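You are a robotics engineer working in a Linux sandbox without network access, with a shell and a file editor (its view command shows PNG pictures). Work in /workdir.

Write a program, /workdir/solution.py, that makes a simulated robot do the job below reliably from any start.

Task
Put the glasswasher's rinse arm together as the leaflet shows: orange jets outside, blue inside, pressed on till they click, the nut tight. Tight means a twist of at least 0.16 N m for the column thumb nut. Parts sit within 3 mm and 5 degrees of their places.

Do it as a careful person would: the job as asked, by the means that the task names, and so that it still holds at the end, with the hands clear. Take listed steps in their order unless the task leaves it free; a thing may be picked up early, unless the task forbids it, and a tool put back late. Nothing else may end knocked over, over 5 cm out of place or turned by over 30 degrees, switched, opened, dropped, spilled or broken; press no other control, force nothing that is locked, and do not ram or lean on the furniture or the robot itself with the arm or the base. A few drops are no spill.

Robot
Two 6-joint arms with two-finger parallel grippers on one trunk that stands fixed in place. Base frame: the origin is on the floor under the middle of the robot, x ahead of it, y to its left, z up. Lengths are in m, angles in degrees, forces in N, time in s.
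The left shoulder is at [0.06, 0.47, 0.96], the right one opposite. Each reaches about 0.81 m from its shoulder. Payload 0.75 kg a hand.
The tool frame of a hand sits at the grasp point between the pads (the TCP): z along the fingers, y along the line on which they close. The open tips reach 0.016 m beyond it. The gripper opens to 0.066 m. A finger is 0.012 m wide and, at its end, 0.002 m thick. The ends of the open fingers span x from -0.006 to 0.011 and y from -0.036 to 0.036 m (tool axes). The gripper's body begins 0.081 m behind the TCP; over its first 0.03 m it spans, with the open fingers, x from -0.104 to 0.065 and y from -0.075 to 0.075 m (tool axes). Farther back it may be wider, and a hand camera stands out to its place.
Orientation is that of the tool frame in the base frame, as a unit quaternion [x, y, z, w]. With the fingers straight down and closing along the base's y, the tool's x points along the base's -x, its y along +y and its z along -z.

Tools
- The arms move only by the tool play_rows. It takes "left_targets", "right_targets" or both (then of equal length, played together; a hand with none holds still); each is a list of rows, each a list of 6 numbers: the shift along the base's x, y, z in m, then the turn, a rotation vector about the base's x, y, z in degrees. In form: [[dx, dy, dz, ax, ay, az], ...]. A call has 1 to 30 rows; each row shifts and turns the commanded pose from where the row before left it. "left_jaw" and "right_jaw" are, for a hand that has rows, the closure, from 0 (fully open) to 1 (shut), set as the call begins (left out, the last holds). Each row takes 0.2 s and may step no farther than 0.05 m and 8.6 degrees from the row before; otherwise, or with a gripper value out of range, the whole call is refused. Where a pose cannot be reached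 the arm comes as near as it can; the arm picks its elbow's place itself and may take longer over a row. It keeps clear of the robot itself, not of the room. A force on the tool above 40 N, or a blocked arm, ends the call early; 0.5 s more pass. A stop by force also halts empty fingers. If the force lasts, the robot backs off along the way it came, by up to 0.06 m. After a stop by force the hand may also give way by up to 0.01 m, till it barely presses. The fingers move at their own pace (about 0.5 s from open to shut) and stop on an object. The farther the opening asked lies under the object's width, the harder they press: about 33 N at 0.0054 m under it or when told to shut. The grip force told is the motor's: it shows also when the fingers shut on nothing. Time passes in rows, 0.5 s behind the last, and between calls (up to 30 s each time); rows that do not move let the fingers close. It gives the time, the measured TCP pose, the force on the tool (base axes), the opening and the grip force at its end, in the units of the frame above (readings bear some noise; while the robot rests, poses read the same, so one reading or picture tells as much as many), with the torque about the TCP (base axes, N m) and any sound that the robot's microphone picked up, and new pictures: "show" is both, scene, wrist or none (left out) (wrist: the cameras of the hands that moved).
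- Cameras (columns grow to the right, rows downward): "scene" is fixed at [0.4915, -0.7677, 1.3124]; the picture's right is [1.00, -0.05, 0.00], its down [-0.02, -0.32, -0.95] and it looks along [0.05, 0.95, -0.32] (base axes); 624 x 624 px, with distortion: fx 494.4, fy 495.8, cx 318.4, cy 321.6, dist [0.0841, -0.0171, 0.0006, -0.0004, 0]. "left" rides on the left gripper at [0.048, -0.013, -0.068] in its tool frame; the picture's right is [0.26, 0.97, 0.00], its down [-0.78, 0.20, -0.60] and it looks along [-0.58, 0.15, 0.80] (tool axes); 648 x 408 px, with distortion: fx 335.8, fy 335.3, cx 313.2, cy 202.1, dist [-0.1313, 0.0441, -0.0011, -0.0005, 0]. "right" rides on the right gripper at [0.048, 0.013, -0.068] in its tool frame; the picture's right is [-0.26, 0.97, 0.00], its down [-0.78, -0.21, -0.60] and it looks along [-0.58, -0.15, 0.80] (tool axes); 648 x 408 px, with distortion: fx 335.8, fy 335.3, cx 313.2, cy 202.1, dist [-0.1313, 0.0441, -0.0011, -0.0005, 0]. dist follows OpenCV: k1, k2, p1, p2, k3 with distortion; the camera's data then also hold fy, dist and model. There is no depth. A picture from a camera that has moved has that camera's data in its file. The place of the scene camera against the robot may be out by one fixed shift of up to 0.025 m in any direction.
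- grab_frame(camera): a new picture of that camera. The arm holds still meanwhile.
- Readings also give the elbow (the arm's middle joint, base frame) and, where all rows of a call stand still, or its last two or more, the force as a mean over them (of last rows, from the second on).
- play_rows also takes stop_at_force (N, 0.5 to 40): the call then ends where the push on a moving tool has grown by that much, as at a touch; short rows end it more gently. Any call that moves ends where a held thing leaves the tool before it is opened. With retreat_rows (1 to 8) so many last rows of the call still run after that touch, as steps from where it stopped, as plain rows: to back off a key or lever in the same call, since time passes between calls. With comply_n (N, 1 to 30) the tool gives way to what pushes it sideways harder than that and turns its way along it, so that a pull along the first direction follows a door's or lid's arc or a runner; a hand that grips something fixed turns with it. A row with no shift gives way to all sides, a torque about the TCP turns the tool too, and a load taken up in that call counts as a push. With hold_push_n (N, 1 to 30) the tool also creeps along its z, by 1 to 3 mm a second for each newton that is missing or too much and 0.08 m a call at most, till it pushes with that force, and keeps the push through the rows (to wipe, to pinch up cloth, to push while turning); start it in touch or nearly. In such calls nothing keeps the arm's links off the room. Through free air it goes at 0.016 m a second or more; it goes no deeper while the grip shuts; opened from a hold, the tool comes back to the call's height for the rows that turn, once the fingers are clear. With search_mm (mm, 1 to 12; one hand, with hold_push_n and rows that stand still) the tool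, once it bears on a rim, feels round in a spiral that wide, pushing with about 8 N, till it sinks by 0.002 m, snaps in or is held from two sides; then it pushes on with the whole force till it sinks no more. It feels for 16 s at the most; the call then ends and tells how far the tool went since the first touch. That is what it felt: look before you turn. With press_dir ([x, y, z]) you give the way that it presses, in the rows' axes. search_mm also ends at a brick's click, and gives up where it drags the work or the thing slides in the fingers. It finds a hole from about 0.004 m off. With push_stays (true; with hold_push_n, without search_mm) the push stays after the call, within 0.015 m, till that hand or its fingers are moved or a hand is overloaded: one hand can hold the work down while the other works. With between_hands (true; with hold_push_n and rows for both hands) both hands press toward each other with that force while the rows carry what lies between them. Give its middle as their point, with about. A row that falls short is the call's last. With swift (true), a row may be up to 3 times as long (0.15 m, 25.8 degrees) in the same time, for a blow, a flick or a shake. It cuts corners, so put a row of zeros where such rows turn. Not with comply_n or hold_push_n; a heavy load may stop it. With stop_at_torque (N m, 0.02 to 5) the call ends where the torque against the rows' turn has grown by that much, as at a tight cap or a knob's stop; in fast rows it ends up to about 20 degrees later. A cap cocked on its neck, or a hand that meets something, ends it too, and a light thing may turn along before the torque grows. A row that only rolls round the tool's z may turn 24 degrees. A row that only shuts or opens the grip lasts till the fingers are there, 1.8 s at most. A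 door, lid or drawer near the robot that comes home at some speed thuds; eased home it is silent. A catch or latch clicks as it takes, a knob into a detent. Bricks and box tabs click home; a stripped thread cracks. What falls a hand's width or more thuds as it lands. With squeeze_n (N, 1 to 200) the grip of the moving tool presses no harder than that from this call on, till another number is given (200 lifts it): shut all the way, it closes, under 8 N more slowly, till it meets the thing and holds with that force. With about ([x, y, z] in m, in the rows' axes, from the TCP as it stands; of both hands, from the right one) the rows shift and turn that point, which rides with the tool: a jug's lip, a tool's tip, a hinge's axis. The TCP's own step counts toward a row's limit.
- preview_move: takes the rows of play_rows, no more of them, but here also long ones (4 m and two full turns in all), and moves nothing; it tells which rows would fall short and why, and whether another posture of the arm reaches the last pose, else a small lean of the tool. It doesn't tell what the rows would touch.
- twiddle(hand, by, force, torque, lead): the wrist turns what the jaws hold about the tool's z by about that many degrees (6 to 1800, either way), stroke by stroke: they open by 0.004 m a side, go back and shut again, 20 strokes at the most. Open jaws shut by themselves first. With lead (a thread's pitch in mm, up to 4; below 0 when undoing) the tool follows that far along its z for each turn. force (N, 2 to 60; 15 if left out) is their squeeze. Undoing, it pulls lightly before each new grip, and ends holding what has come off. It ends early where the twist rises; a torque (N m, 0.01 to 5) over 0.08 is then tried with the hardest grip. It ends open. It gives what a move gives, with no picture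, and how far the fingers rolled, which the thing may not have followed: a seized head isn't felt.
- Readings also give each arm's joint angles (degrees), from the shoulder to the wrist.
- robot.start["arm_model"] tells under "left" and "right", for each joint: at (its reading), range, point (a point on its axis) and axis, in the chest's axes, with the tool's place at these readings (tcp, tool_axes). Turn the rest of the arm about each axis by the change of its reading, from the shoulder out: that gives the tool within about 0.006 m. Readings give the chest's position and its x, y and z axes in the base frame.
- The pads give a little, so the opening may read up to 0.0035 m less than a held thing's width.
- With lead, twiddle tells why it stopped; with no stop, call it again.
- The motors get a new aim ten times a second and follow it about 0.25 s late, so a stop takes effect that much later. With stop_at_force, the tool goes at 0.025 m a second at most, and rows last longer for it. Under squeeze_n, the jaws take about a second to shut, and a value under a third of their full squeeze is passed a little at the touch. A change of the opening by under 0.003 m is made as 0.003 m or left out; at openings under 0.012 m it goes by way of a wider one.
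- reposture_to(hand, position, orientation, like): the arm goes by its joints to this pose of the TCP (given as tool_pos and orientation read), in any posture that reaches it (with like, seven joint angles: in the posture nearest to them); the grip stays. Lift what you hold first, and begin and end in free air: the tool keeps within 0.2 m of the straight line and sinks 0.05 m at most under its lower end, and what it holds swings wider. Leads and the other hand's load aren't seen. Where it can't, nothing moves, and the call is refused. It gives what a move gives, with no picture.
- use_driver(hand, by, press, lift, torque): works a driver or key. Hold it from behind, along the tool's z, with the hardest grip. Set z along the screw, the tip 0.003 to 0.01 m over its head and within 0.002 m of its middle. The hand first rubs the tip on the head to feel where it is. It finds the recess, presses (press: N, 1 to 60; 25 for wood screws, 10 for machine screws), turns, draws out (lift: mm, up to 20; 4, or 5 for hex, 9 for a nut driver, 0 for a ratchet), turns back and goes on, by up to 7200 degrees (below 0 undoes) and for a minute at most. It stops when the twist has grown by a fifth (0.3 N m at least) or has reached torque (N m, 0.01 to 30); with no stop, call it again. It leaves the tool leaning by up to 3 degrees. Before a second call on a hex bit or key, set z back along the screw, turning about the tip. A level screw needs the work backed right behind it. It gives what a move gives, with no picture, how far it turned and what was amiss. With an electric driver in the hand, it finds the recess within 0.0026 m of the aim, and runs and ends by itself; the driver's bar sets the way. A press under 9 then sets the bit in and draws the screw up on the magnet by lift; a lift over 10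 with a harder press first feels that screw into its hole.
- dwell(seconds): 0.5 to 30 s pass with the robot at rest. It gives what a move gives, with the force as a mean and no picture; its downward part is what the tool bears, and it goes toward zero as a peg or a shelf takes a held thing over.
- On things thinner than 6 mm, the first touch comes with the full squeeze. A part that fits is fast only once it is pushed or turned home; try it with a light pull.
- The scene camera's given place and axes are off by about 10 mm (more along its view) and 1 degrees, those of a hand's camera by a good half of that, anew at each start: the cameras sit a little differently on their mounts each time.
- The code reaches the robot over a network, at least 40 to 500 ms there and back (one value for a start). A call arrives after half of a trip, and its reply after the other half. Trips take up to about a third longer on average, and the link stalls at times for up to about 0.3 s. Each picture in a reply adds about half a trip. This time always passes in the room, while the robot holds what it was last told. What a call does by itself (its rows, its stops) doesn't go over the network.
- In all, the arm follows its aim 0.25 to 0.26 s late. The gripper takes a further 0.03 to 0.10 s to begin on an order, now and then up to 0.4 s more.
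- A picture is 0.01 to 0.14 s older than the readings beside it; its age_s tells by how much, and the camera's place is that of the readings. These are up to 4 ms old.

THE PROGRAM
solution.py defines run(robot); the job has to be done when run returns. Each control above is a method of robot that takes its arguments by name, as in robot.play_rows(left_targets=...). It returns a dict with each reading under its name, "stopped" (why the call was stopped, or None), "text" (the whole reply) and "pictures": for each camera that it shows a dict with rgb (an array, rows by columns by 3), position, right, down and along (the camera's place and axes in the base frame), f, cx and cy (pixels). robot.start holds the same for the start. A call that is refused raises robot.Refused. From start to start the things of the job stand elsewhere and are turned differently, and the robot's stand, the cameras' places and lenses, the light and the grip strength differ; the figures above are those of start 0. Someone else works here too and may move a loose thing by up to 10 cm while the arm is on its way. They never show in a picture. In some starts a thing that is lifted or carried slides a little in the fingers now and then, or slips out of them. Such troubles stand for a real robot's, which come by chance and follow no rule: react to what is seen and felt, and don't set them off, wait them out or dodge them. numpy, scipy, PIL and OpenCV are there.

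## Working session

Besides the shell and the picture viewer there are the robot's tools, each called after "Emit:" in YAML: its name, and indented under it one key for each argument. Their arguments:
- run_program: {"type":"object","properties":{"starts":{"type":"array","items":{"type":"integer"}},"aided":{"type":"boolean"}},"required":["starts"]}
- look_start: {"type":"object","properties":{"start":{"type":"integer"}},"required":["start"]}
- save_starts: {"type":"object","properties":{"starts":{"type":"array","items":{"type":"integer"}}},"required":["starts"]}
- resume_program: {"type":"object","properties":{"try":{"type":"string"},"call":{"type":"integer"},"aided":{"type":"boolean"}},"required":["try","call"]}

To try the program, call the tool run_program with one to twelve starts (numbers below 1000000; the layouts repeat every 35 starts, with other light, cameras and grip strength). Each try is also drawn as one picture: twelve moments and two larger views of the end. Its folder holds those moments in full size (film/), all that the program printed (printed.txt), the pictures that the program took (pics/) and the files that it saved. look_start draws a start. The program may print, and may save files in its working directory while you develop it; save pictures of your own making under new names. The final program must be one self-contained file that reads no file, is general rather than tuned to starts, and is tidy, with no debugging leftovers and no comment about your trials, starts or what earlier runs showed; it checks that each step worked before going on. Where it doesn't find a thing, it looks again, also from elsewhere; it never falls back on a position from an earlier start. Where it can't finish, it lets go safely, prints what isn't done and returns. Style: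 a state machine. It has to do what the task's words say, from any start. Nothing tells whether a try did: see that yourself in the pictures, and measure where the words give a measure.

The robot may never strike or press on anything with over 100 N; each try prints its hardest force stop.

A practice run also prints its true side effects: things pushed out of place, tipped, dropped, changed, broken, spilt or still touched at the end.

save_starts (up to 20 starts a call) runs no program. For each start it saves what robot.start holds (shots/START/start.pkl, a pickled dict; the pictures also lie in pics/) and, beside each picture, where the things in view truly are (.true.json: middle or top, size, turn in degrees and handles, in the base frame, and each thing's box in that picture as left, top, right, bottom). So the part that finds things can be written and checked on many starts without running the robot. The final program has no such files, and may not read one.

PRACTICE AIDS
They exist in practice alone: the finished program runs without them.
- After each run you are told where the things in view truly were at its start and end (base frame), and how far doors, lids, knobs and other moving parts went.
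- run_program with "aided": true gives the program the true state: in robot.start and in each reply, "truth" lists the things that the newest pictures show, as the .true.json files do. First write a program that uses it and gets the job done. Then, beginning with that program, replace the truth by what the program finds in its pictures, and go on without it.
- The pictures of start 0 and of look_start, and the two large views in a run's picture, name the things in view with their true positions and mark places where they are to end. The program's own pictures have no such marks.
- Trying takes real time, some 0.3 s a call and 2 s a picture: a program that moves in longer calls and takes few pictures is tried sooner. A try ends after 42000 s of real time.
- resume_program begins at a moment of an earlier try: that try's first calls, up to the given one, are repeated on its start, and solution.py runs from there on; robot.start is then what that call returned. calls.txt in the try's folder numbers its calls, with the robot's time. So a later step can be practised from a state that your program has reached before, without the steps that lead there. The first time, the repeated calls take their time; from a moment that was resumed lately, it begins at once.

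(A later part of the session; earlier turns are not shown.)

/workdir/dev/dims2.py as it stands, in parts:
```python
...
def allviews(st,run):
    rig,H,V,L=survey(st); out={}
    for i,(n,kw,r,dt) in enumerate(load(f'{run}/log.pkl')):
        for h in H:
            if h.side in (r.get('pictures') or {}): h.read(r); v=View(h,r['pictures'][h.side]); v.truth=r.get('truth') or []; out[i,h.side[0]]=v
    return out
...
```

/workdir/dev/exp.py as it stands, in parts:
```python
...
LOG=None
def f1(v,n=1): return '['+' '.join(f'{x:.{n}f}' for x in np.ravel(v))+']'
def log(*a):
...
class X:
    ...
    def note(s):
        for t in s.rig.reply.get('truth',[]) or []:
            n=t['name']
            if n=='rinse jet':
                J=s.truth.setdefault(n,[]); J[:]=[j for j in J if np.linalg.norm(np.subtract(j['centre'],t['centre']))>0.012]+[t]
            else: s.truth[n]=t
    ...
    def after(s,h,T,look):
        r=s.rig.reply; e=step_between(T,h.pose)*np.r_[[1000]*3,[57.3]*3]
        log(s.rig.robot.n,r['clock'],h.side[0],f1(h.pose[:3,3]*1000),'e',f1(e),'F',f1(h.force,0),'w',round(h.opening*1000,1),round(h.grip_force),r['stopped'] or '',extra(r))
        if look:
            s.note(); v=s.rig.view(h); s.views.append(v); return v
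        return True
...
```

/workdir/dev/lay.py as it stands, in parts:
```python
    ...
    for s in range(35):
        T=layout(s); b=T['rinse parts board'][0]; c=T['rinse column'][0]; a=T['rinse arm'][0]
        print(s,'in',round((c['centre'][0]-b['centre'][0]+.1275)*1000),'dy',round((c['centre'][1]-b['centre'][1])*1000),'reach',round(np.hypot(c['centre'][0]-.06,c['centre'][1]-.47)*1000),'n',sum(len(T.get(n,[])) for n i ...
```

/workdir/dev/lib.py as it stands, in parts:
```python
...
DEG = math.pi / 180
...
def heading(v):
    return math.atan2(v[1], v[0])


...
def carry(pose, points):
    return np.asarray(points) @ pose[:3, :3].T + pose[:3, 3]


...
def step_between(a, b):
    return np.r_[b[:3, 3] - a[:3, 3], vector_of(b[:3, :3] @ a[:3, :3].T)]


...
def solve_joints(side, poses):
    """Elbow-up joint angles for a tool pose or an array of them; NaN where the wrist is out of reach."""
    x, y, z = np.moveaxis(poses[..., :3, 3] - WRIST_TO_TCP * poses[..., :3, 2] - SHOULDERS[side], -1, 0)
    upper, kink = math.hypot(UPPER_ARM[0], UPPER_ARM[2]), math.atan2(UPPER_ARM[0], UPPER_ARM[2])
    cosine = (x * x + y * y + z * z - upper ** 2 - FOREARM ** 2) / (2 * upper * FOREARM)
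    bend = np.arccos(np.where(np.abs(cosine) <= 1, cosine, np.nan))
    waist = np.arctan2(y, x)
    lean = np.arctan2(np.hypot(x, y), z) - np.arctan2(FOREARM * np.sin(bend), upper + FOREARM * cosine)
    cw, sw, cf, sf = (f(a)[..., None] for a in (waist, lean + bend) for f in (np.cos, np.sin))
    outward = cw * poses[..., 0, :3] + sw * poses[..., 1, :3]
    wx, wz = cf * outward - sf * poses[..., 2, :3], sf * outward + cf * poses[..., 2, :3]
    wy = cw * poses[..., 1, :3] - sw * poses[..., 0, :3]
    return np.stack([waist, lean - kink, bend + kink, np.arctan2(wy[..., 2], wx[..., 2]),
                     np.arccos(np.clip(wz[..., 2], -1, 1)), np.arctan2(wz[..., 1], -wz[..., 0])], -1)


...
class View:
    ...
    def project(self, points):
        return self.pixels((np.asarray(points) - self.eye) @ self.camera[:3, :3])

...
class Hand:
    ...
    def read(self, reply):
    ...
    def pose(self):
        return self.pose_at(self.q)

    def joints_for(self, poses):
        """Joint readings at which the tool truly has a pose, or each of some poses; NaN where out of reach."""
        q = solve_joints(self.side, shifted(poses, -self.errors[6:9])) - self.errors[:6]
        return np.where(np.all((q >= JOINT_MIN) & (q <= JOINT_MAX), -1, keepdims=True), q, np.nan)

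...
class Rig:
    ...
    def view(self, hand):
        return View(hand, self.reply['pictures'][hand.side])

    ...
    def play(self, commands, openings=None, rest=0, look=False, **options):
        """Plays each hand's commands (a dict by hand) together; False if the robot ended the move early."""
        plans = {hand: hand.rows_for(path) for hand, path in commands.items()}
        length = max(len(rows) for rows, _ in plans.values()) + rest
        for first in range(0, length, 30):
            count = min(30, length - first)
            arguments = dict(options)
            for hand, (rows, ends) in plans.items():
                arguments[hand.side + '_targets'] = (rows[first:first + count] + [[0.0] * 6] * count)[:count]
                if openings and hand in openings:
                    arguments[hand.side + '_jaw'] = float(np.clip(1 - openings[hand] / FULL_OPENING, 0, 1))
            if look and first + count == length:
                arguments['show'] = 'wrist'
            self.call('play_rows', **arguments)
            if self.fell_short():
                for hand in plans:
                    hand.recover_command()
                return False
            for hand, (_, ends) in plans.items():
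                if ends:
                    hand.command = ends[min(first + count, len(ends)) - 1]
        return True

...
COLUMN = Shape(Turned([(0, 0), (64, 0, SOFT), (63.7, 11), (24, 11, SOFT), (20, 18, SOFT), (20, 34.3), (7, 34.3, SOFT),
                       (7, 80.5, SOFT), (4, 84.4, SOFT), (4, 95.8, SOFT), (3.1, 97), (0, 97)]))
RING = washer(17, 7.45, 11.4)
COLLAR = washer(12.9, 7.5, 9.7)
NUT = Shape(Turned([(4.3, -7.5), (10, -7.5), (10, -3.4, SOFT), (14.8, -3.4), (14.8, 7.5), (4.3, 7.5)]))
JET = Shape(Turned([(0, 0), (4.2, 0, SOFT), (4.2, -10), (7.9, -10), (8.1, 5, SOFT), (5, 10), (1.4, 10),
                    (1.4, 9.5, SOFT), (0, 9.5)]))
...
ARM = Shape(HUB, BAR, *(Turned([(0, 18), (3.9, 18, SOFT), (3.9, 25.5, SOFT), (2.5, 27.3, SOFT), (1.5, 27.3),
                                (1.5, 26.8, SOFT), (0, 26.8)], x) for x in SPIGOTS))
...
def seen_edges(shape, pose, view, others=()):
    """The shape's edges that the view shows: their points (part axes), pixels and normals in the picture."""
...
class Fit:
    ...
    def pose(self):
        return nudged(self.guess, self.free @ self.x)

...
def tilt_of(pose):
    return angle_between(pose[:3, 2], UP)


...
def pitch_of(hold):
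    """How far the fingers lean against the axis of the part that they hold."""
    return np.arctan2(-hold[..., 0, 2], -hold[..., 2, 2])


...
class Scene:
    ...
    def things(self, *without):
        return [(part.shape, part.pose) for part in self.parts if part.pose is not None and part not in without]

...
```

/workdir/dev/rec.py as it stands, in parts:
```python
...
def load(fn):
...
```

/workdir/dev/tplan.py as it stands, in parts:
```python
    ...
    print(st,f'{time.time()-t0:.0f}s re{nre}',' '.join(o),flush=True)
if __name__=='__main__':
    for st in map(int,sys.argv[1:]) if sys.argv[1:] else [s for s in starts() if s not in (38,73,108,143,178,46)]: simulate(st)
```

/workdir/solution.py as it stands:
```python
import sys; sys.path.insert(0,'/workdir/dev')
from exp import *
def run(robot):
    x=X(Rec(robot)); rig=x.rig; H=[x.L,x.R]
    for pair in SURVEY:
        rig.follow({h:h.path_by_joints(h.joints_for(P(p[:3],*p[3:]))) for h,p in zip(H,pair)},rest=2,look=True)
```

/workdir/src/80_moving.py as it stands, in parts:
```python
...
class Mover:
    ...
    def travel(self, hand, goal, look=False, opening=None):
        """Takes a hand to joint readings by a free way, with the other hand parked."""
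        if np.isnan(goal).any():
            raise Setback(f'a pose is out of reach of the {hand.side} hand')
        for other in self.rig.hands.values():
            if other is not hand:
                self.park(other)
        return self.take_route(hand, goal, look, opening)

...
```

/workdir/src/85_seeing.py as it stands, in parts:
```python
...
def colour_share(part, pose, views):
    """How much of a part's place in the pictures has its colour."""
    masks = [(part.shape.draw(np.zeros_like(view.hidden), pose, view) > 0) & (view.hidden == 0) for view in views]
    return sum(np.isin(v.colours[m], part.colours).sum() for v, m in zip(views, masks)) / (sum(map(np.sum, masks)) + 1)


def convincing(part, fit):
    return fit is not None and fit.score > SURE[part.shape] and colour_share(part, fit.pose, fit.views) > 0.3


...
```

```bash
    fit = Fit(COLUMN, guess, freedom(3 * MM, 0.5 * DEG, rise=1.5 * MM), [view], others, (6, 4, 3, 3))
    if fit.score > 0.4:
        column.pose = frame(None, carry(fit.pose, UP * STUD_TOP) - UP * STUD_TOP)
        scene.restack()
    return fit.score > 0.4


def fit_arm(view, scene):
    """Brings the pose of the mounted arm up to date: it spins and rocks on the column."""
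    arm = scene.arm
    others = scene.things(arm, *(part for part in scene.parts if part.mounted and part.shape is JET))
    centre = scene.on_column(ARM)[:3, 3]
    fit = None
    for turns in (np.arange(-6, 7, 2), np.arange(-88, 91, 4)):
        yaws = heading(arm.pose[:3, 0]) + np.radians(turns)
        guesses = [slide(ARM, frame(rot_z(yaw), centre), [view], 4 * MM, others) for yaw in yaws]
        guess = max(guesses, key=lambda guess: guess[1])[0]
        free = freedom(2 * MM, 2.5 * DEG, 2 * DEG, 1 * MM)
        fit = Fit(ARM, guess, free, [view], others, (8, 6, 4, 3, 3))
        if fit.score > 0.45:
            arm.pose = fit.pose
            for part in scene.parts:
                if part.mounted and part.shape is JET:
                    part.pose = scene.on_arm(part.spigot)
            return True
    return False


def seen_in_place(part, view, scene):
    """Whether a view shows a mounted part where it belongs."""
    others = scene.things(part)
    guess = slide(part.shape, part.pose, [view], 3 * MM, others)[0]
    fit = Fit(part.shape, guess, freedom(1.5 * MM, 2 * DEG, rise=2 * MM), [view], others, (5, 3, 3))
    return fit.score > 0.45 and colour_share(part, fit.pose, [view]) > 0.3


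E
cat > src/90_job.py <<'E'
# ------------------------------------------------------------------ the job

PECKS = np.array([(0, 0, 0), (0, 0, 0), (1.3, 0, 0), (-1.3, 0, 0), (0, 1.3, 0), (0, -1.3, 0)]) * MM
ARM_PLAY = 3 * DEG
PRESS_POINT = np.array([3.4, 0, 15.7]) * MM
TIGHT_TWIST = 0.26
THREAD_PITCH = 1.25 * MM
MOST_SETBACKS = 8


def aligned(tool, hold, axis, place):
    """The tool's pose, turned as little as need be, that has the held part at a place and along an axis."""
    axes = turn_onto((tool @ hold)[:3, 2], axis) @ tool[:3, :3]
    return frame(axes, place - axes @ hold[:3, 3])


class Job(Mover):
    """The state machine. Each state is a method that returns the next state, or None at the end."""

    def __init__(self, robot):
        super().__init__(Rig(robot))
        self.hands = list(self.rig.hands.values())
        self.part = self.hand = self.planner = self.choice = None
        self.surveys = self.inspections = 0

    # ---- getting to know the place

    def survey(self):
        """Both cameras look over the board; their pictures calibrate the arms and show where the parts lie."""
        self.surveys += 1
        if self.surveys > 3:
            return self.finish
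        views = []
        for hand in self.hands:
            self.rig.take_command(hand)
        for pair in SURVEY:
            tools = [frame(attitude(*np.radians(p[3:])), p[:3] + UP * 0.01 * (self.surveys - 1)) for p in pair]
            goals = {hand: hand.joints_for(tool) for hand, tool in zip(self.hands, tools)}
            paths = {hand: hand.path_by_joints(q) for hand, q in goals.items() if not np.isnan(q).any()}
            if paths and self.rig.follow(paths, rest=2, look=True):
                views += [self.rig.view(hand) for hand in paths]
        misfit, matches = calibrate(self.hands, views) if len(views) >= 12 else (math.inf, 0)
        board = Board.find(views) if misfit < 2.5 and matches > 100 else None
        if board is None:
            for hand in self.hands:
                hand.set_errors(np.zeros(15))
            return self.survey
        scene = self.scene = Scene(self.hands, board)
        for part in sorted(scene.parts, key=lambda part: -part.shape.radius * (part.shape is not NUT)):
            find_again(part, views, scene)
        scene.lay_ground(clutter_heights(views, board, scene.things()))
        return self.choose

    def choose(self):
        """Turns to the next part in the leaflet's order; of two jets alike, to the easier one."""
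        scene = self.scene
        todo = [part for part in scene.parts if not part.done]
        if not todo:
            return self.inspect
        alike = [part for part in todo if part.name == todo[0].name and part.pose is not None and not part.mounted]
        self.part = todo[0]
        if len(alike) > 1 and not self.part.mounted:
            self.part = min(alike, key=lambda part: scene.planner(part).pick(part.pose, roughly=True).cost)
        if self.part.mounted:
            return self.verify
        if self.part.pose is None:
            return self.seek
        return self.stand_column if self.part is scene.column else self.look_closely

    def look_at(self, point, distance, earlier=(), hands=None, near=None, opening=FULL_OPENING):
        obstacles = self.scene.obstacles()
        hand, q = look_pose(hands or self.hands, obstacles, point, distance, [view.eye for view in earlier], near)
        if hand is None:
            hand, q = look_pose(self.hands, obstacles, point, distance + 0.05, [view.eye for view in earlier])
        if hand is None:
            return []
        self.hand = hand
        return [self.travel(hand, q, look=True, opening=opening)]

    def seek(self):
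        """Looks for a part that isn't where it was: round that place first, then all over the board and beside it."""
        part, scene = self.part, self.scene
        sweep = carry(scene.board.pose, [(x, y, 0) for x in (-0.28, -0.14, 0, 0.14, 0.3) for y in (-0.12, 0.06)])
        if part.pose is not None:
            last = part.pose[:3, 3] * [1, 1, 0] + UP * BOARD
            sweep = [last, last, last] + sorted(sweep, key=lambda point: np.linalg.norm(point - last))
        part.pose, views = None, []
        for point in sweep:
            views += self.look_at(point, WIDE, views)
            if views and find_again(part, views[-4:], scene):
                return self.choose
        raise Setback(f'the {part.name} is nowhere to be seen')

    def look_closely(self):
        part, scene = self.part, self.scene
        choice = scene.planner(part, roughly=True).pick(part.pose, roughly=True)
        near = choice.hand.joints_for(hover_over(choice.tool)) if np.isfinite(choice.cost) else None
        views = self.look_at(middle_of(part), CLOSE, hands=None if near is None else [choice.hand], near=near)
        if not (views and find_again(part, views, scene)):
            views += self.look_at(middle_of(part), CLOSE + 0.03, views)
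            if not (views and find_again(part, views, scene)):
                return self.seek
        return self.pick

    # ---- taking and carrying

    def grasp(self, choice):
        """Closes the fingers on the current part; False if it isn't as expected from near."""
        part, hand = self.part, choice.hand
        self.hand = hand
        view = self.travel(hand, hand.joints_for(hover_over(choice.tool)), look=True, opening=choice.opening)
        fit = fit_from_near(part, view, self.scene)
        if fit.score < 0.45:
            return False
        tool = fit.pose @ inverse(part.pose) @ choice.tool
        part.pose = fit.pose
        point = choice.hold[:3, 3] * (part.shape not in (ARM, COLUMN))
        self.glide(hand, shifted(tool, UP * 9 * MM))
        self.settle(hand, shifted(tool, UP * 9 * MM), 1.5 * MM, point)
        self.glide(hand, tool, 0.025, free=False)
        self.settle(hand, tool, 0.8 * MM, point, 3)
        hold = inverse(hand.pose) @ part.pose
        self.set_jaws(hand, 0)
        if abs(hand.opening - choice.width + 1.2 * MM) > 2.2 * MM:
            raise Setback(f'the fingers missed the {part.name}')
        if part.shape is not COLUMN:
            hand.load = Load(part, squared(part.shape, hold), hand.opening)
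        return True

    def release(self, opening, rise):
        """Lets go and draws the hand up; returns its view from there."""
        hand = self.hand
        hand.load = None
        self.set_jaws(hand, opening)
        path = hand.path_straight(shifted(hand.pose, UP * rise)) or hand.path_by_joints(lifted(hand.q, rise / 0.4))
        return self.follow(hand, path, look=True)

    def stand_column(self):
        """The column is too heavy to lift. If it overhangs the board or stands too far off, it is slid."""
        column, scene = self.part, self.scene
        views = self.look_at(middle_of(column), CLOSE + 0.04, hands=self.hands[:1])
        if not (views and find_again(column, views, scene)):
            return self.seek
        shift = (scene.best_stand() - column.pose[:3, 3]) * [1, 1, 0]
        if np.linalg.norm(shift) < 12 * MM or column.moves >= 2:
            column.pose = frame(None, column.pose[:3, 3])
            column.done = True
            return self.choose
        choice = plan_slide(self.hands, scene.obstacles(column), column.pose, shift)
        if not np.isfinite(choice.cost) or not self.grasp(choice):
            column.moves += 1
            raise Setback('the column could not be gripped')
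        hand, boss = self.hand, UP * 0.028
        stand = frame(None, (column.pose[:3, 3] + shift) * [1, 1, 0] + UP * BOARD)
        goal = shifted(hand.pose, carry(stand, boss) - carry(column.pose, boss))
        column.moves += 1
        self.glide(hand, goal, 0.03, free=False)
        self.settle(hand, goal, 4 * MM, tries=3)
        self.relax(hand)
        column.pose = shifted(stand, (hand.pose - goal)[:3, 3] * [1, 1, 0])
        self.release(FULL_OPENING, 0.06)
        return self.stand_column

    def pick(self):
        part = self.part
        self.planner = self.scene.planner(part)
        choice = self.planner.pick(part.pose)
        if not np.isfinite(choice.cost):
            raise Setback(f'no hand can take the {part.name} where it lies')
        if not self.grasp(choice):
            raise Setback(f'the {part.name} is not where it was')
        hand = self.hand
        self.glide(hand, shifted(hand.pose, UP * 10 * MM))
        fit_in_hand(hand.load, self.glide(hand, hover_over(choice.tool), look=True))
        return self.carry

    def carry(self):
        """Decides, by how the part lies in the hand, whether it goes onto its seat or is laid down first."""
        part, load = self.part, self.hand.load
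        self.choice = self.planner.place(self.hand, load.hold, load.opening + 1.2 * MM, fit_to_mount(load))
        if self.choice is None or not np.isfinite(self.choice.cost):
            raise Setback(f'there is no place to bring the {part.name}')
        if self.choice.seat is None:
            return self.lay_down
        return {JET: self.set_jet, NUT: self.set_nut}.get(part.shape, self.thread_on)

    def lay_down(self):
        part, hand, choice = self.part, self.hand, self.choice
        stage, load = choice.tool @ choice.hold, hand.load
        fit_in_hand(load, self.travel(hand, hand.joints_for(hover_over(choice.tool)), look=True))
        tool = aligned(choice.tool, load.hold, stage[:3, 2], stage[:3, 3])
        self.glide(hand, shifted(tool, UP * 9 * MM))
        self.lower(hand, tool, (3 * MM, -1.5 * MM), load.hold[:3, 3])
        part.pose = plain(part.shape, self.scene.board.rest(part.shape, hand.pose @ load.hold))
        self.release(choice.opening + 4 * MM, 0.035)
        part.moves += 1
        if part.moves > 3:
            raise Setback(f'the {part.name} keeps lying awkwardly')
        return self.look_closely

    def look_over_seat(self, tool, seat):
        """Holds the part beside and above its seat and brings both up to date; False if the hold won't do any more."""
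        hand = self.hand
        view = self.travel(hand, hand.joints_for(seat.lookout(hand, tool, self.part.shape)), look=True)
        fit_in_hand(hand.load, view)
        if not (fit_arm if self.part.shape is JET else fit_column)(view, self.scene):
            raise Setback(f'the seat of the {self.part.name} is not where it was')
        return fit_to_mount(hand.load) and angle_between((tool @ hand.load.hold)[:3, 2], UP) < 12 * DEG

    # ---- mounting

    def thread_on(self):
        """Slides the ring, the arm or the collar down the column."""
        part, hand, choice = self.part, self.hand, self.choice
        if not self.look_over_seat(choice.tool, choice.seat):
            return self.carry
        hold, slide = hand.load.hold, choice.seat.slide
        point = hold[:3, 3]
        tool = aligned(choice.tool, hold, UP, self.scene.on_column(part.shape)[:3, 3])
        self.glide(hand, shifted(tool, UP * (slide + 7 * MM)))
        self.settle(hand, shifted(tool, UP * (slide + 7 * MM)), 1 * MM, point)
        height = self.lower(hand, tool, np.r_[np.arange(slide - 7 * MM, 3 * MM, -8 * MM), -1 * MM], point)
        if height > slide - 16 * MM:
            self.glide(hand, shifted(tool, UP * (slide + 10 * MM)), free=False)
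            raise Setback(f'the {part.name} caught on the stud')
        self.relax(hand)
        part.pose, part.mounted = hand.pose @ hold, True
        self.scene.restack()
        return functools.partial(self.verify, self.release(choice.opening, 0.045))

    def set_jet(self):
        """Puts a jet over its spigot and presses it on."""
        part, hand, scene, choice = self.part, self.hand, self.scene, self.choice
        x, tool, seat = choice.seat.spigot, choice.tool, choice.seat
        for peck in PECKS:
            if not self.look_over_seat(tool, seat):
                return self.carry
            hold, place = hand.load.hold, scene.on_arm(x)[:3, 3]
            point, outward = hold[:3, 3], unit((place - scene.arm.pose[:3, 3]) * [1, 1, 0])
            if np.linalg.norm((place - carry(tool, point))[:2]) > 12 * MM:
                return self.carry
            tool = aligned(tool, hold, UP + outward * 0.6 * ARM_PLAY, place + peck)
            sunk = scene.on_column(ARM)[2, 3] + SEAT_HEIGHTS[JET] - abs(x) * ARM_PLAY - place[2]
            above = shifted(tool, UP * (seat.slide + 5 * MM))
            self.glide(hand, shifted(above, UP * 6 * MM))
            self.glide(hand, above, 0.025)
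            self.settle(hand, above, 0.6 * MM, point)
            heights = np.arange(seat.slide - 3 * MM, sunk - 8 * MM, -4 * MM)
            if self.lower(hand, tool, heights, point) < sunk + 5 * MM:
                part.spigot, part.mounted = x, True
                part.clicked = self.press(point, outward)
                scene.restack()
                return functools.partial(self.verify, self.release(choice.opening, 0.03))
            self.glide(hand, shifted(above, UP * 6 * MM), free=False)
        raise Setback(f'the {part.name} would not go over its spigot')

    def press(self, point, outward):
        """Presses ever harder on the jet till it clicks. Far out the push leans inward, lest the column tip."""
        hand, clicks = self.hand, self.rig.clicks
        outer = abs(self.part.spigot) > 0.1
        start, top = hand.q + hand.middle + hand.sense * LAG_HALF_BAND, None
        for force in range(9, 31, 3):
            push = -force * UP - outward * outer * 0.6 * max(0, force - 10)
            self.send(hand, [start + self.pushing(hand, push, point)], rest=2)
            height = carry(hand.pose, point)[2]
            top = height if top is None else top
            if self.rig.clicks > clicks or height < top - 7 * MM:
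                break
        self.send(hand, [start])
        self.relax(hand)
        return self.rig.clicks > clicks

    def press_home(self):
        """Presses with shut fingertips on a jet that sits on its spigot but has not clicked."""
        part, scene = self.part, self.scene
        tip = carry(part.pose, UP * JET.high)
        choice = plan_touch(self.hands, scene.obstacles(part), tip, PRESS_POINT)
        if not np.isfinite(choice.cost):
            raise Setback(f'no hand can press on the {part.name}')
        hand = self.hand = choice.hand
        view = self.travel(hand, hand.joints_for(hover_over(choice.tool)), look=True, opening=0.04)
        if not fit_arm(view, scene):
            raise Setback('the rinse arm is not where it was')
        tool = shifted(choice.tool, carry(part.pose, UP * JET.high) - tip)
        self.set_jaws(hand, 0)
        self.glide(hand, shifted(tool, UP * 7 * MM))
        self.settle(hand, shifted(tool, UP * 7 * MM), 1 * MM, PRESS_POINT)
        self.lower(hand, tool, np.arange(0, -21, -4) * MM, PRESS_POINT)
        part.clicked = self.press(PRESS_POINT, unit((tip - scene.arm.pose[:3, 3]) * [1, 1, 0]))
        self.glide(hand, hover_over(tool), free=False)
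        if not part.clicked:
            raise Setback(f'the {part.name} has not clicked')
        return self.verify

    def set_nut(self):
        """Sets the nut on the stud and gives it its first turn before letting go."""
        part, hand, choice = self.part, self.hand, self.choice
        for peck in PECKS:
            if not self.look_over_seat(choice.tool, choice.seat):
                return self.carry
            point, slide = hand.load.hold[:3, 3], choice.seat.slide
            axes = attitude(heading(-choice.tool[:3, 0]))
            tool = frame(axes, self.scene.on_column(NUT)[:3, 3] + 0.8 * peck - axes @ point)
            above = shifted(tool, UP * (slide + 4 * MM))
            self.glide(hand, shifted(above, UP * 6 * MM))
            self.glide(hand, above, 0.025)
            self.settle(hand, above, 0.5 * MM, point)
            if self.lower(hand, tool, np.array([2, -2, -5]) * MM, point) < 2.5 * MM:
                self.roll(hand, STROKE[1])
                self.relax(hand)
                before = hand.pose
                self.glide(hand, shifted(before, UP * 6 * MM), 0.025, free=False)
                if hand.pose[2, 3] < before[2, 3] + 3 * MM:
                    self.relax(hand)
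                    part.pose, part.mounted = plain(NUT, hand.pose @ hand.load.hold), True
                    part.turned = STROKE[1] - STROKE[0]
                    hand.load = None
                    return self.screw_nut
            self.glide(hand, shifted(above, UP * 8 * MM), free=False)
        raise Setback('the thumb nut would not start on its thread')

    def regrip_nut(self, squeeze, push):
        """Opens, rolls back and grips the nut anew from straight above; returns the command without the push."""
        nut, hand = self.part, self.hand
        self.set_jaws(hand, 0.043)
        view = self.roll(hand, STROKE[0], look=True)
        fit = Fit(NUT, nut.pose, freedom(1.5 * MM, rise=1.5 * MM), [view], reaches=(8, 5, 3, 3))
        if fit.score < 0.4:
            raise Setback('the thumb nut is not where it was')
        nut.pose = fit.pose
        self.settle(hand, frame(attitude(heading(-hand.pose[:3, 0])), nut.pose[:3, 3] + UP * 5 * MM), 0.8 * MM)
        self.set_jaws(hand, 0, squeeze)
        if abs(hand.opening - 0.0286) > 2.5 * MM:
            raise Setback('the fingers missed the thumb nut')
        free = hand.command.copy()
        self.send(hand, [free + self.pushing(hand, -push * UP)])
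        return free

    def screw_nut(self):
        """Runs the nut down stroke by stroke; near its seat in short turns, till the twist says that it is tight."""
        nut, hand = self.part, self.hand
        idle, rising = [], False
        while not nut.clicked:
            travel = nut.turned / (2 * math.pi) * THREAD_PITCH
            if travel > NUT_TRAVEL + 5 * MM:
                nut.turned = 0
                raise Setback('the thumb nut does not come tight')
            far = travel < NUT_TRAVEL - 4 * MM
            free = self.regrip_nut(*((15, 4) if far else (200, 10)))
            start = hand.q[5]
            while hand.command[5] < STROKE[1] - DEG and not nut.clicked:
                self.roll(hand, min(STROKE[1], hand.command[5] + (110 if far else 7 if rising else 20) * DEG))
                twist = -hand.torques[5] - min(np.median(idle + [0.05]), 0.12)
                if twist > 0.75 * TIGHT_TWIST:
                    self.send(hand, [])
                    twist = (twist - hand.torques[5] - min(np.median(idle + [0.05]), 0.12)) / 2
                rising |= twist > 0.08 and not far
                idle += [] if rising else [-hand.torques[5]]
                nut.clicked = twist > TIGHT_TWIST
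            nut.turned += hand.q[5] - start
            nut.pose = shifted(nut.pose, -UP * THREAD_PITCH * (hand.q[5] - start) / (2 * math.pi))
            self.send(hand, [np.r_[free[:5], hand.q[5]]])
        return functools.partial(self.verify, self.release(0.05, 0.04))

    # ---- checking

    def verify(self, view=None):
        """Makes sure that the part is on its seat; takes it as loose again if it isn't seen there from two sides."""
        part, scene = self.part, self.scene
        views = [view] if view else []
        for attempt in range(3):
            if attempt or not views:
                views += self.look_at(middle_of(part), CLOSE, views)
            if not views:
                continue
            if part.shape in (ARM, JET) and not fit_arm(views[-1], scene):
                continue
            if part.shape is ARM or seen_in_place(part, views[-1], scene):
                if part.shape in (JET, NUT) and not part.clicked:
                    return self.press_home if part.shape is JET else self.reach_nut
                part.done = True
                return self.choose
        part.mounted = part.clicked = False
        raise Setback(f'the {part.name} is not on its seat')

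    def reach_nut(self):
        """Comes back over a nut that is on its thread but not yet tight."""
        nut = self.part
        tools = np.array([frame(attitude(yaw), nut.pose[:3, 3] + UP * 0.04) for yaw in TURNS])
        options = [(hand, q) for hand in self.hands for q in hand.joints_for(tools) if not np.isnan(q).any()]
        if not options:
            raise Setback('no hand can turn the thumb nut')
        hand, q = min(options, key=lambda option: abs(option[1][5] - STROKE[0]) + posture_costs(option[1]))
        self.hand = hand
        fit_column(self.travel(hand, q, look=True, opening=0.05), self.scene)
        self.glide(hand, frame(hand.pose_at(q)[:3, :3], nut.pose[:3, 3] + UP * 7 * MM), 0.04)
        return self.screw_nut

    def inspect(self):
        """A last look at the whole: whatever is missing from it is taken up again."""
        scene = self.scene
        self.inspections += 1
        doubted = [part for part in scene.parts if part.shape in (JET, NUT)]
        for view in self.look_at(middle_of(scene.arm), WIDE):
            if fit_arm(view, scene):
                doubted = [part for part in doubted if not seen_in_place(part, view, scene)]
        if not doubted or self.inspections > 2:
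            return self.finish
        for part in doubted:
            part.done = False
        return self.choose

    def recover(self, setback):
        """Gets the hand into free air and goes on from what is then known, or gives up on a part that keeps failing."""
        print(f'Setback: {setback}.')
        part, hand = self.part, self.hand
        part.setbacks += 1
        if hand is not None:
            if hand.load and (hand.opening < hand.load.opening - 4 * MM or part.mounted):
                part.pose = hand.pose @ hand.load.hold
                hand.load = None
            if not hand.load:
                self.rig.play({hand: []}, {hand: min(FULL_OPENING, hand.opening + 0.012)}, rest=2, squeeze_n=200)
            rise = max(0.015, 1.02 - hand.pose[2, 3]) + (0.02 if hand.load else 0)
            path = hand.path_straight(shifted(hand.pose, UP * rise)) or hand.path_by_joints(lifted(hand.q, rise / 0.4))
            self.rig.follow({hand: path}, free=False)
            self.rig.take_command(hand)
            if hand.load:
                return self.put_aside if part.setbacks % 2 == 0 or part.setbacks >= MOST_SETBACKS else self.carry
        if part.pose is not None and not part.mounted and part.shape is not COLUMN:
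            part.pose = plain(part.shape, self.scene.board.rest(part.shape, part.pose))
        return self.finish if part.setbacks >= MOST_SETBACKS else self.choose

    def put_aside(self):
        """Lays the load down, so that the hand is free to look."""
        load = self.hand.load
        self.choice = self.planner.place(self.hand, load.hold, load.opening + 1.2 * MM, may_mount=False)
        if self.choice is None or not np.isfinite(self.choice.cost) or self.part.setbacks > MOST_SETBACKS + 1:
            return self.finish
        return self.lay_down

    def finish(self):
        """Takes both hands clear and says what isn't done."""
        if self.scene is None:
            print('Not done: the parts board was not found, so nothing is put together.')
            return None
        for hand in self.hands:
            try:
                self.park(hand)
            except Setback as setback:
                print(f'Not parked: {setback}.')
        missing = [part.name for part in self.scene.parts if not part.done]
        print('Not done: ' + ', '.join(missing) + '.' if missing else 'The rinse arm is put together.')
        return None


def run(robot):
    job = Job(robot)
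    state = job.survey
    while state is not None:
        try:
            state = state()
        except Setback as setback:
            state = functools.partial(job.recover, setback)
E
python - <<'E'
p='/workdir/src/75_scene.py'; s=open(p).read()
s=s.replace("""        self.mounted = self.done = False
        self.setbacks = 0""","""        self.mounted = self.clicked = self.done = False
        self.setbacks = self.moves = self.turned = 0""")
s=s.replace("""    def planner(self, part, arm=None):
        if part is self.arm:
            seats = [Seat(self.on_column(ARM, yaw), STUD_TOP - SEAT_HEIGHTS[ARM], cost=cost)
                     for yaw, cost in self.arm_yaws()]""","""    def planner(self, part, arm=None, roughly=False):
        if part is self.arm:
            yaws = [(yaw, 0) for yaw in TURNS[:12]] if roughly else self.arm_yaws()
            seats = [Seat(self.on_column(ARM, yaw), STUD_TOP - SEAT_HEIGHTS[ARM], cost=cost) for yaw, cost in yaws]""")
s=s.replace("""                part.pose = frame(part.pose[:3, :3], self.on_column(part.shape)[:3, 3])
                part.pose[2, 3] -= NUT_TRAVEL * (part.shape is NUT and part.done)""","""                run_down = min(NUT_TRAVEL, part.turned / (2 * math.pi) * THREAD_PITCH)
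                axes = part.pose[:3, :3] if part.shape is ARM else None
                part.pose = frame(axes, self.on_column(part.shape)[:3, 3] - UP * run_down)""")
s=s.replace("NUT_TRAVEL = 8 * MM\n","NUT_TRAVEL, THREAD_PITCH = 7.7 * MM, 1.25 * MM\n")
open(p,'w').write(s)
p='/workdir/src/90_job.py'; s=open(p).read()
s=s.replace("THREAD_PITCH = 1.25 * MM\n","")
s=s.replace('''class Job(Mover):''','''def squared(shape, hold):
    """A part's pose in the tool frame, once the closing pads have brought it to the middle and squared it up."""
    axis = hold[:3, 2]
    axes = turn_onto(axis, axis * ([0, 1, 0] if abs(axis[1]) > 0.7 else [1, 0, 1])) @ hold[:3, :3]
    middle = UP * 0.016 * (shape is ARM)
    hold = frame(axes, carry(hold, middle) * [1, 0, 1] - axes @ middle)
    return hold @ FLIP if GRIPS[shape].flips and hold[2, 2] > 0 else hold


def fit_to_mount(load):
    """Whether a part is held so that it can go onto its seat, the fingertips staying clear of what is under it."""
    shape, hold = load.part.shape, load.hold
    tips = carry(inverse(hold), np.vstack(both_fingers(FINGER_TIP, load.opening)))
    if shape is NUT and abs(hold[0, 3]) > 2.2 * MM:
        return False
    return bool(GRIPS[shape].mountable(hold, (4 if shape is NUT else 8) * DEG)) and tips[:, 2].min() > shape.low - 2 * MM


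class Job(Mover):''')
open(p,'w').write(s)
p='/workdir/src/70_planning.py'; s=open(p).read()
s=s.replace('''def look_pose(''','''def cheapest(hands, obstacles, tools, width, others, slack=0.0):
    """The best of some tool poses, for whichever hand."""
    choices = []
    for hand in hands:
        costs, openings = grasp_costs(hand, obstacles, tools, width, others, slack)
        costs += travel_costs(hand, hand.joints_for(tools))
        best = costs.argmin()
        choices.append(Choice(costs[best], hand, tools[best], openings[best], frame(), width, None))
    return min(choices, key=lambda choice: choice.cost)


def plan_slide(hands, obstacles, pose, shift):
    """The grasp by which the column is best slid over the board."""
    grips = GRIPS[COLUMN]
    return cheapest(hands, obstacles, grips.tools(pose[None], grips.holds).reshape(-1, 4, 4), grips.widths[0],
                    lambda t: [hover_over(t), shifted(t, shift), shifted(t, shift + 0.06 * UP)])


def plan_touch(hands, obstacles, place, point):
    """The pose in which a point of the tool best presses on a place from above."""
    axes = [attitude(yaw, pitch) for yaw in TURNS for pitch in np.radians([-30, -15, 0, 15, 30])]
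    tools = np.array([frame(a, place - a @ point) for a in axes])
    return cheapest(hands, obstacles, tools, 0.02, lambda t: [hover_over(t)], Seat.SLACK)


def look_pose(''')
open(p,'w').write(s)
p='/workdir/src/60_finding.py'; s=open(p).read()
s=s.replace("SURE = 0.6\n","SURE = {COLUMN: 0.5, ARM: 0.55, RING: 0.66, COLLAR: 0.64, JET: 0.62, NUT: 0.62}\n").replace("0.75 * SURE or","0.75 * SURE[shape] or").replace("fit.score > SURE for","fit.score > SURE[shape] for")
open(p,'w').write(s)
E
cat /tmp/ds.log | tail -15 | cut -c1-200
```

```text
10 20s board[8 -2] | column 8/0 s77 | arm 7/0 s73 | ring 6/0 s96 | collar 9/1 s81 t46 | jet 7/0 s81 | jet 9/0 s79 | jet 6/0 s90 | jet 9/0 s87 | nut 9/0 s79
13 20s board[4 -1] | column 4/0 s74 | arm 4/0 s78 | ring 5/0 s93 | collar 4/0 s91 | jet 4/0 s82 | jet 4/0 s78 | jet 4/0 s88 | jet 5/0 s84 | nut 4/0 s83
14 21s board[2 0] | column 2/0 s65 | arm 4/0 s76 | ring 3/0 s91 | collar 2/0 s88 | jet 3/0 s83 | jet 1/0 s70 | jet 5/0 s83 | jet 1/0 s80 | nut 3/0 s74
16 20s board[4 2] | column 5/0 s72 | arm 4/0 s74 | ring 4/0 s89 | collar 4/0 s90 | jet 4/0 s84 | jet 5/0 s79 | jet 5/0 s85 | jet 4/0 s84 | nut 4/0 s82
52 20s board[-1 -3] | column 3/0 s80 | arm 4/0 s76 | ring 3/0 s92 | collar 5/0 s92 | jet 3/0 s83 | jet 4/0 s80 | jet 3/0 s88 | jet 4/0 s86 | nut 6/0 s78
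18 21s board[-2 4] | column 4/0 s74 | arm 6/0 s81 | ring 6/0 s89 | collar 5/0 s90 | jet 6/0 s83 | jet 4/0 s77 | jet 7/0 s83 | jet 3/0 s79 | nut 3/0 s75
20 24s board[-1 -3] | column 1/0 s63 | arm 3/0 s81 | ring 4/0 s95 | collar 2/0 s87 | jet 2/0 s85 | jet 4/0 s82 | jet 3/0 s86 | jet 3/0 s86 | nut 3/0 s75
22 21s board[1 -2] | column 1/0 s74 | arm 1/0 s78 | ring 2/0 s93 | collar 1/0 s90 | jet 1/0 s80 | jet 2/0 s79 | jet 1/0 s85 | jet 1/0 s80 | nut 1/0 s78
23 23s board[0 -2] | column 2/0 s77 | arm 4/0 s79 | ring 4/0 s93 | collar 2/-2 s84 t33 | jet 3/0 s84 | jet 3/0 s75 | jet 2/0 s86 | jet 2/0 s85 | nut 2/0 s79
24 20s board[3 -1] | column 3/0 s73 | arm 3/0 s76 | ring 3/0 s93 | collar 3/0 s87 | jet 3/0 s80 | jet 3/0 s73 | jet 2/0 s86 | jet 3/0 s82 | nut 3/-1 s71 t28
25 19s board[1 -1] | column 2/0 s73 | arm 2/0 s78 | ring 2/0 s94 | collar 2/0 s93 | jet 2/0 s80 | jet 2/0 s79 | jet 2/0 s89 | jet 2/0 s86 | nut 2/0 s77
28 20s board[4 -1] | column 3/0 s72 | arm 3/0 s75 | ring 3/0 s93 | collar 3/0 s90 | jet 3/0 s86 | jet 4/0 s77 | jet 3/0 s84 | jet 3/0 s80 | nut 3/0 s77
30 21s board[-3 5] | column 5/0 s68 | arm 8/0 s75 | ring 6/0 s80 | collar 8/3 s78 t37 | jet 6/0 s83 | jet 8/0 s79 | jet 8/0 s88 | jet 8/0 s86 | nut 7/0 s82
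31 20s board[1 -2] | column 2/0 s66 | arm 3/0 s81 | ring 3/-0 s77 t40 | collar 3/0 s79 t33 | jet 2/0 s85 | jet 4/0 s80 | jet 2/0 s80 | jet 4/0 s79 | nut 2/0 s78
33 19s board[-1 -2] | column 2/0 s79 | arm 2/0 s77 | ring 2/0 s95 | collar 2/-2 s82 t33 | jet 1/0 s81 | jet 2/0 s76 | jet 1/0 s85 | jet 2/0 s85 | nut 3/0 s75
```

```bash
cd /workdir && df -h . | tail -1; du -sh runs; ls runs/018_start2 runs/018_start2/pics | head -30; cat runs/018_start2/calls.txt | cut -c1-150 | head -4; python dev/build.py; (python dev/tplan.py > /tmp/plan.log 2>&1 &)
cat > dev/trace.py <<'E'


# ================================================================== development tracing (never in the final file)
import os, sys, time, pickle, traceback
_LOG = None
_CPU = time.process_time()
def f1(v, n=1): return '[' + ' '.join(f'{x:.{n}f}' for x in np.ravel(v)) + ']'
def log(*a):
    global _LOG
    if _LOG is None: _LOG = open(os.environ.get('TRACELOG', 'log.txt'), 'w')
    print(*a, file=_LOG, flush=True)
NAMES = {COLUMN: 'col', ARM: 'arm', RING: 'ring', COLLAR: 'collar', JET: 'jet', NUT: 'nut'}
TRUE = {COLUMN: 'rinse column', ARM: 'rinse arm', RING: 'bearing ring', COLLAR: 'thrust collar', JET: 'rinse jet', NUT: 'column thumb nut'}
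class Rec:
    def __init__(s, robot):
        s.r = robot; s.start = robot.start; s.Refused = robot.Refused; s.n = 0; s.job = None
        s.f = None if hasattr(robot, 'replaying') else open('log.pkl', 'wb'); s._w('start', {}, robot.start, 0)
    def _w(s, name, kw, r, dt):
        if s.f is None: return
        r = dict(r)
        if r.get('pictures'): r['pictures'] = {c: {**p, 'rgb': cv2.imencode('.png', p['rgb'], [cv2.IMWRITE_PNG_COMPRESSION, 1])[1]} for c, p in r['pictures'].items()}
        pickle.dump((name, kw, r, dt), s.f); s.f.flush()
    def __getattr__(s, name):
        def f(**kw):
            t = time.time()
            try: r = getattr(s.r, name)(**kw)
            except s.Refused as e:
                log('REFUSED', name, e); s._w(name, kw, {'refused': str(e)}, 0); raise
            s.n += 1; s._w(name, kw, r, time.time() - t); return r
        return f
JOB = None
def overlay(view, items, S=400):
    uvs = [seen_edges(sh, T, view, [o for o in items if o[1] is not T])[1] for sh, T in items]
    a = uvs[0] if len(uvs[0]) else view.project(items[0][1][:3, 3])[None]
    c = (a.min(0) + a.max(0)) / 2; h = max(45, np.ptp(a, axis=0).max() * 0.62); k = S / (2 * h)
    im = cv2.warpAffine(view.rgb[:, :, ::-1], np.array([[k, 0, -(c[0] - h) * k], [0, k, -(c[1] - h) * k]]), (S, S), flags=cv2.INTER_CUBIC)
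    for uv, col in zip(uvs, [(255, 0, 255), (0, 255, 255)] * 9):
        for p in (uv - c + h) * k: cv2.circle(im, (int(round(p[0] * 4)), int(round(p[1] * 4))), 6, col, -1, 16, 2)
    return im
def shot(view, items, tag):
    os.makedirs('fit', exist_ok=True); im = overlay(view, items); t = f'{JOB.rig.robot.n} {tag}'
    cv2.putText(im, t, (4, 16), 0, 0.5, (0, 0, 0), 3); cv2.putText(im, t, (4, 16), 0, 0.5, (255, 255, 255), 1)
    cv2.imwrite(f'fit/{JOB.rig.robot.n:03d}_{tag.split()[0]}.jpg', im)
def pstr(T): return f1(T[:3, 3] * 1000) + f' t{tilt_of(T) / DEG:.1f}'
def truth(shape, near=None):
    ts = [t for t in JOB.rig.reply.get('truth') or [] if t['name'] == TRUE[shape]]
    if not ts: return ''
    t = min(ts, key=lambda t: np.linalg.norm(np.subtract(t['centre'], near if near is not None else 0)))
    return f"  TRUE {f1(np.array(t['centre']) * 1000, 0)} y{t['yaw']:.0f} t{t['tilt']}"
def hook(owner, name):
    def deco(after):
        get = (lambda: owner[name]) if isinstance(owner, dict) else (lambda: getattr(owner, name)); old = get()
        @functools.wraps(old)
        def new(*a, **k):
            r = old(*a, **k)
            try: after(r, *a, **k)
            except Exception: log('TRACE ERROR', traceback.format_exc())
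            return r
        owner.__setitem__(name, new) if isinstance(owner, dict) else setattr(owner, name, new)
    return deco
G = globals(); LASTFIT = []
@hook(Fit, '__init__')
def _(r, self, *a, **k): LASTFIT[:] = [self]
@hook(Rig, 'call')
def _(r, self, control, **k):
    who = [f.f_code.co_name for f in (sys._getframe(i) for i in range(2, 8))]; who = [w for w in who if w not in ('play', 'follow', 'new', 'send', 'take_route')]
    for h in self.hands.values():
        if h.side + '_targets' in k or k.get('hand') == h.side:
            log(f"  {self.robot.n} {r['clock']:.0f}s {h.side[0]} {who[0]:9s} r{len(k.get(h.side + '_targets', []))} {f1(h.pose[:3, 3] * 1000)} F{f1(h.force, 0)} w{h.opening * 1000:.1f}" + (f' q6 {h.q[5] / DEG:.0f} tau {h.torques[5]:.3f}' if who[0] == 'roll' else ''),
                r.get('stopped') or '', r.get('heard') or '', 'OUT OF REACH' * ('out of reach' in r['text']))
@hook(G, 'calibrate')
def _(r, hands, views): log('calib', r, *[f1(h.errors * np.r_[[57.3] * 6, [1000] * 6, [57.3] * 3]) for h in hands])
@hook(G, 'convincing')
def _(r, part, fit):
    if fit is not None: part.lastfit = fit
@hook(G, 'find_again')
def _(r, part, views, scene):
    f = getattr(part, 'lastfit', None); part.lastfit = None
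    log('     find', part.name, r, *([pstr(f.pose), f'h{heading(f.pose[:3, 0 if part.shape is ARM else 2]) / DEG:.0f} s{f.score:.2f} c{colour_share(part, f.pose, f.views):.2f}', truth(part.shape, f.pose[:3, 3])] if f else []))
    if f and len(views) < 8: shot(f.views[0], [(part.shape, f.pose)], f'find {f.score:.2f}')
@hook(G, 'fit_from_near')
def _(f, part, view, scene):
    log('     near', pstr(f.pose), 'd', f1(step_between(part.pose, f.pose) * np.r_[[1000] * 3, [57.3] * 3]), f's{f.score:.2f} n{f.count}', truth(part.shape, f.pose[:3, 3])); shot(view, [(part.shape, f.pose)], f'near {f.score:.2f}')
@hook(G, 'fit_in_hand')
def _(f, load, view):
    log('     held', f1(load.hold[:3, 3] * 1000), f'p{pitch_of(load.hold) / DEG:.1f} ay{load.hold[1, 2] * 57.3:.1f} taken', f1(load.taken[:3, 3] * 1000), f'p{pitch_of(load.taken) / DEG:.1f} s{f.score:.2f} n{f.count}', pstr(f.pose), truth(load.part.shape, f.pose[:3, 3])); shot(view, [(load.part.shape, f.pose)], f'held {f.score:.2f}')
@hook(G, 'fit_column')
def _(r, view, scene):
    f = LASTFIT[0]; log('     column', r, pstr(f.pose), f1(scene.column.pose[:3, 3] * 1000), f's{f.score:.2f} n{f.count}', truth(COLUMN)); shot(view, [(COLUMN, f.pose)] + scene.things(scene.column), f'col {f.score:.2f}')
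@hook(G, 'fit_arm')
def _(r, view, scene):
    f = LASTFIT[0]; log('     arm', r, pstr(f.pose), f'y{heading(f.pose[:3, 0]) / DEG:.1f} slope{f.pose[2, 0] * 57.3:.1f} s{f.score:.2f} n{f.count}', truth(ARM), truth(COLUMN)); shot(view, [(ARM, f.pose)] + scene.things(scene.arm), f'arm {f.score:.2f}')
@hook(G, 'seen_in_place')
def _(r, part, view, scene):
    f = LASTFIT[0]; log('     inplace', part.name, r, 'd', f1((f.pose - part.pose)[:3, 3] * 1000), f's{f.score:.2f} n{f.count} c{colour_share(part, f.pose, [view]):.2f}', truth(part.shape, f.pose[:3, 3])); shot(view, [(part.shape, f.pose)], f'place{NAMES[part.shape]}{part.spigot or ""} {f.score:.2f}')
def cstr(c): return 'none' if c is None else f"{c.hand.side} cost {c.cost:.1f} hold p{pitch_of(c.hold) / DEG:.0f} at {f1((c.tool @ c.hold)[:3, 3] * 1000, 0)} yaw {heading(-c.tool[:3, 0]) / DEG:.0f} pitch {math.asin(-c.tool[2, 0]) / DEG:.0f} open {c.opening * 1000:.0f} q{f1(c.hand.joints_for(c.tool) / DEG, 0)} seat {c.seat and (c.seat.spigot or 'col')}"
@hook(Planner, 'pick')
def _(c, self, pose, roughly=False):
    if not roughly: log('     PICK', cstr(c))
@hook(Planner, 'place')
def _(c, self, *a, **k): log('     PLACE', cstr(c))
@hook(Mover, 'settle')
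def _(r, self, hand, tool, tolerance, point=(0, 0, 0), tries=4): log('     settled', f1((carry(hand.pose, point) - carry(tool, point)) * 1000))
@hook(Mover, 'lower')
def _(r, self, hand, tool, heights, point): log('     lowered', f1((carry(hand.pose, point) - carry(tool, point)) * 1000), 'of', f1(np.array(heights) * 1000))
def run(robot):
    global JOB
    job = JOB = Job(Rec(robot)); state = job.survey; marks = []
    while state is not None:
        name = getattr(state, 'func', state).__name__
        log(f"== {name} {job.part.name if job.part else ''} t={job.rig.reply['clock']:.0f} cpu={time.process_time() - _CPU:.0f}")
        try: state = state()
        except Setback as setback:
            log('!! SETBACK', setback); state = functools.partial(job.recover, setback)
        except Exception:
            log('!! CRASH', traceback.format_exc()); raise
        if os.path.exists('/workdir/STOP'): log('!! STOP FILE'); break
    import resource
    log('END', [p.name for p in job.scene.parts if not p.done] if job.scene else None, f"t={job.rig.reply['clock']:.0f} cpu={time.process_time() - _CPU:.0f} rss={resource.getrusage(0).ru_maxrss // 1000}")
E
cat > dev/build.py <<'E'
import glob,sys
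src=''.join(open(f).read() for f in sorted(glob.glob('/workdir/src/*.py'))).rstrip()+'\n'
open('/workdir/dev/lib.py','w').write(src)
if 'final' in sys.argv: open('/workdir/solution.py','w').write(src)
if 'trace' in sys.argv: open('/workdir/solution.py','w').write(src+open('/workdir/dev/trace.py').read())
E
cat > dev/replay.py <<'E'
"""replay.py RUN [new] : feeds a run's recorded replies to its own (or the present) code; log -> /tmp/replay/log.txt"""
import sys,os,pickle,cv2,importlib.util
def replies(run):
    f=open(f'{run}/log.pkl','rb')
    while 1:
        try: e=pickle.load(f)
        except EOFError: return
        for p in (e[2].get('pictures') or {}).values(): p['rgb']=cv2.imdecode(p['rgb'],1)
        yield e
class End(BaseException): pass
class Robot:
    replaying=True
    class Refused(Exception): pass
    def __init__(s,run,upto=10**9): s.it=replies(run); s.start=next(s.it)[2]; s.n=0; s.upto=upto
    def __getattr__(s,name):
        def f(**kw):
            e=next(s.it,None); s.n+=1
            if e is None or s.n>s.upto: raise End
            if 'refused' in e[2]: s.n-=1; raise s.Refused(e[2]['refused'])
            return e[2]
        return f
def module(path):
    spec=importlib.util.spec_from_file_location('sol',path); m=importlib.util.module_from_spec(spec); sys.modules['sol']=m; spec.loader.exec_module(m); return m
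def replay(run,upto=10**9,new=False,patch=None):
    run=os.path.abspath(run); m=module('/workdir/solution.py' if new else f'{run}/solution.py'); os.makedirs('/tmp/replay',exist_ok=True); os.chdir('/tmp/replay')
    if patch: patch(m)
    try: m.run(Robot(run,upto))
    except End: pass
    os.chdir('/workdir'); return m
if __name__=='__main__': replay(sys.argv[1],new='new' in sys.argv)
E
python dev/build.py trace && python dev/replay.py runs/018_start2 new; cat /tmp/replay/log.txt | cut -c1-170
```

```text
/dev/vda        252G  3.2G   79G   4% /
1.5G	runs
runs/018_start2:
calls.txt
film
film.png
log.pkl
pics
printed.txt
solution.py

runs/018_start2/pics:
000_left.json
000_left.png
000_right.json
000_right.png
000_scene.json
000_scene.png
001_left.json
001_left.png
001_right.json
001_right.png
002_left.json
002_left.png
002_right.json
002_right.png
004_left.json
004_left.png
004_right.json
004_right.png
005_left.json
005_left.png
1 3.2 s play_rows
2 5.9 s play_rows
3 8.7 s play_rows
4 13.0 s play_rows
== survey  t=0 cpu=0
  1 3s l take_command r0 [379.2 422.0 1069.3] F[12 1 4] w66.1   
  2 6s r take_command r0 [422.6 -41.4 1063.6] F[18 20 10] w66.1   
  3 9s l survey    r13 [458.2 217.0 1069.3] F[-10 7 -4] w66.1   
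  3 9s r survey    r13 [421.7 -199.5 1097.6] F[16 11 7] w66.1   
  4 13s l survey    r13 [521.6 281.2 1098.4] F[-15 7 -11] w66.1   
  4 13s r survey    r13 [459.7 -160.8 1070.0] F[-14 -16 -10] w66.1   
  5 16s l survey    r22 [379.7 320.4 1098.9] F[14 -4 4] w66.1   
  5 16s r survey    r22 [337.9 -138.9 1065.9] F[11 14 5] w66.1   
  6 20s l survey    r18 [461.9 278.1 1100.0] F[-1 0 2] w66.1   
  6 20s r survey    r18 [360.1 -261.3 1067.9] F[10 10 6] w66.1   
  7 23s l survey    r18 [377.5 81.0 1069.7] F[-9 12 -5] w66.1   
  7 23s r survey    r18 [520.5 -322.2 1069.8] F[-21 -9 -11] w66.1   
  8 26s l survey    r16 [380.6 140.9 1069.5] F[-15 12 -9] w66.1   
  8 26s r survey    r16 [362.6 -299.4 1071.6] F[11 4 4] w66.1   
```

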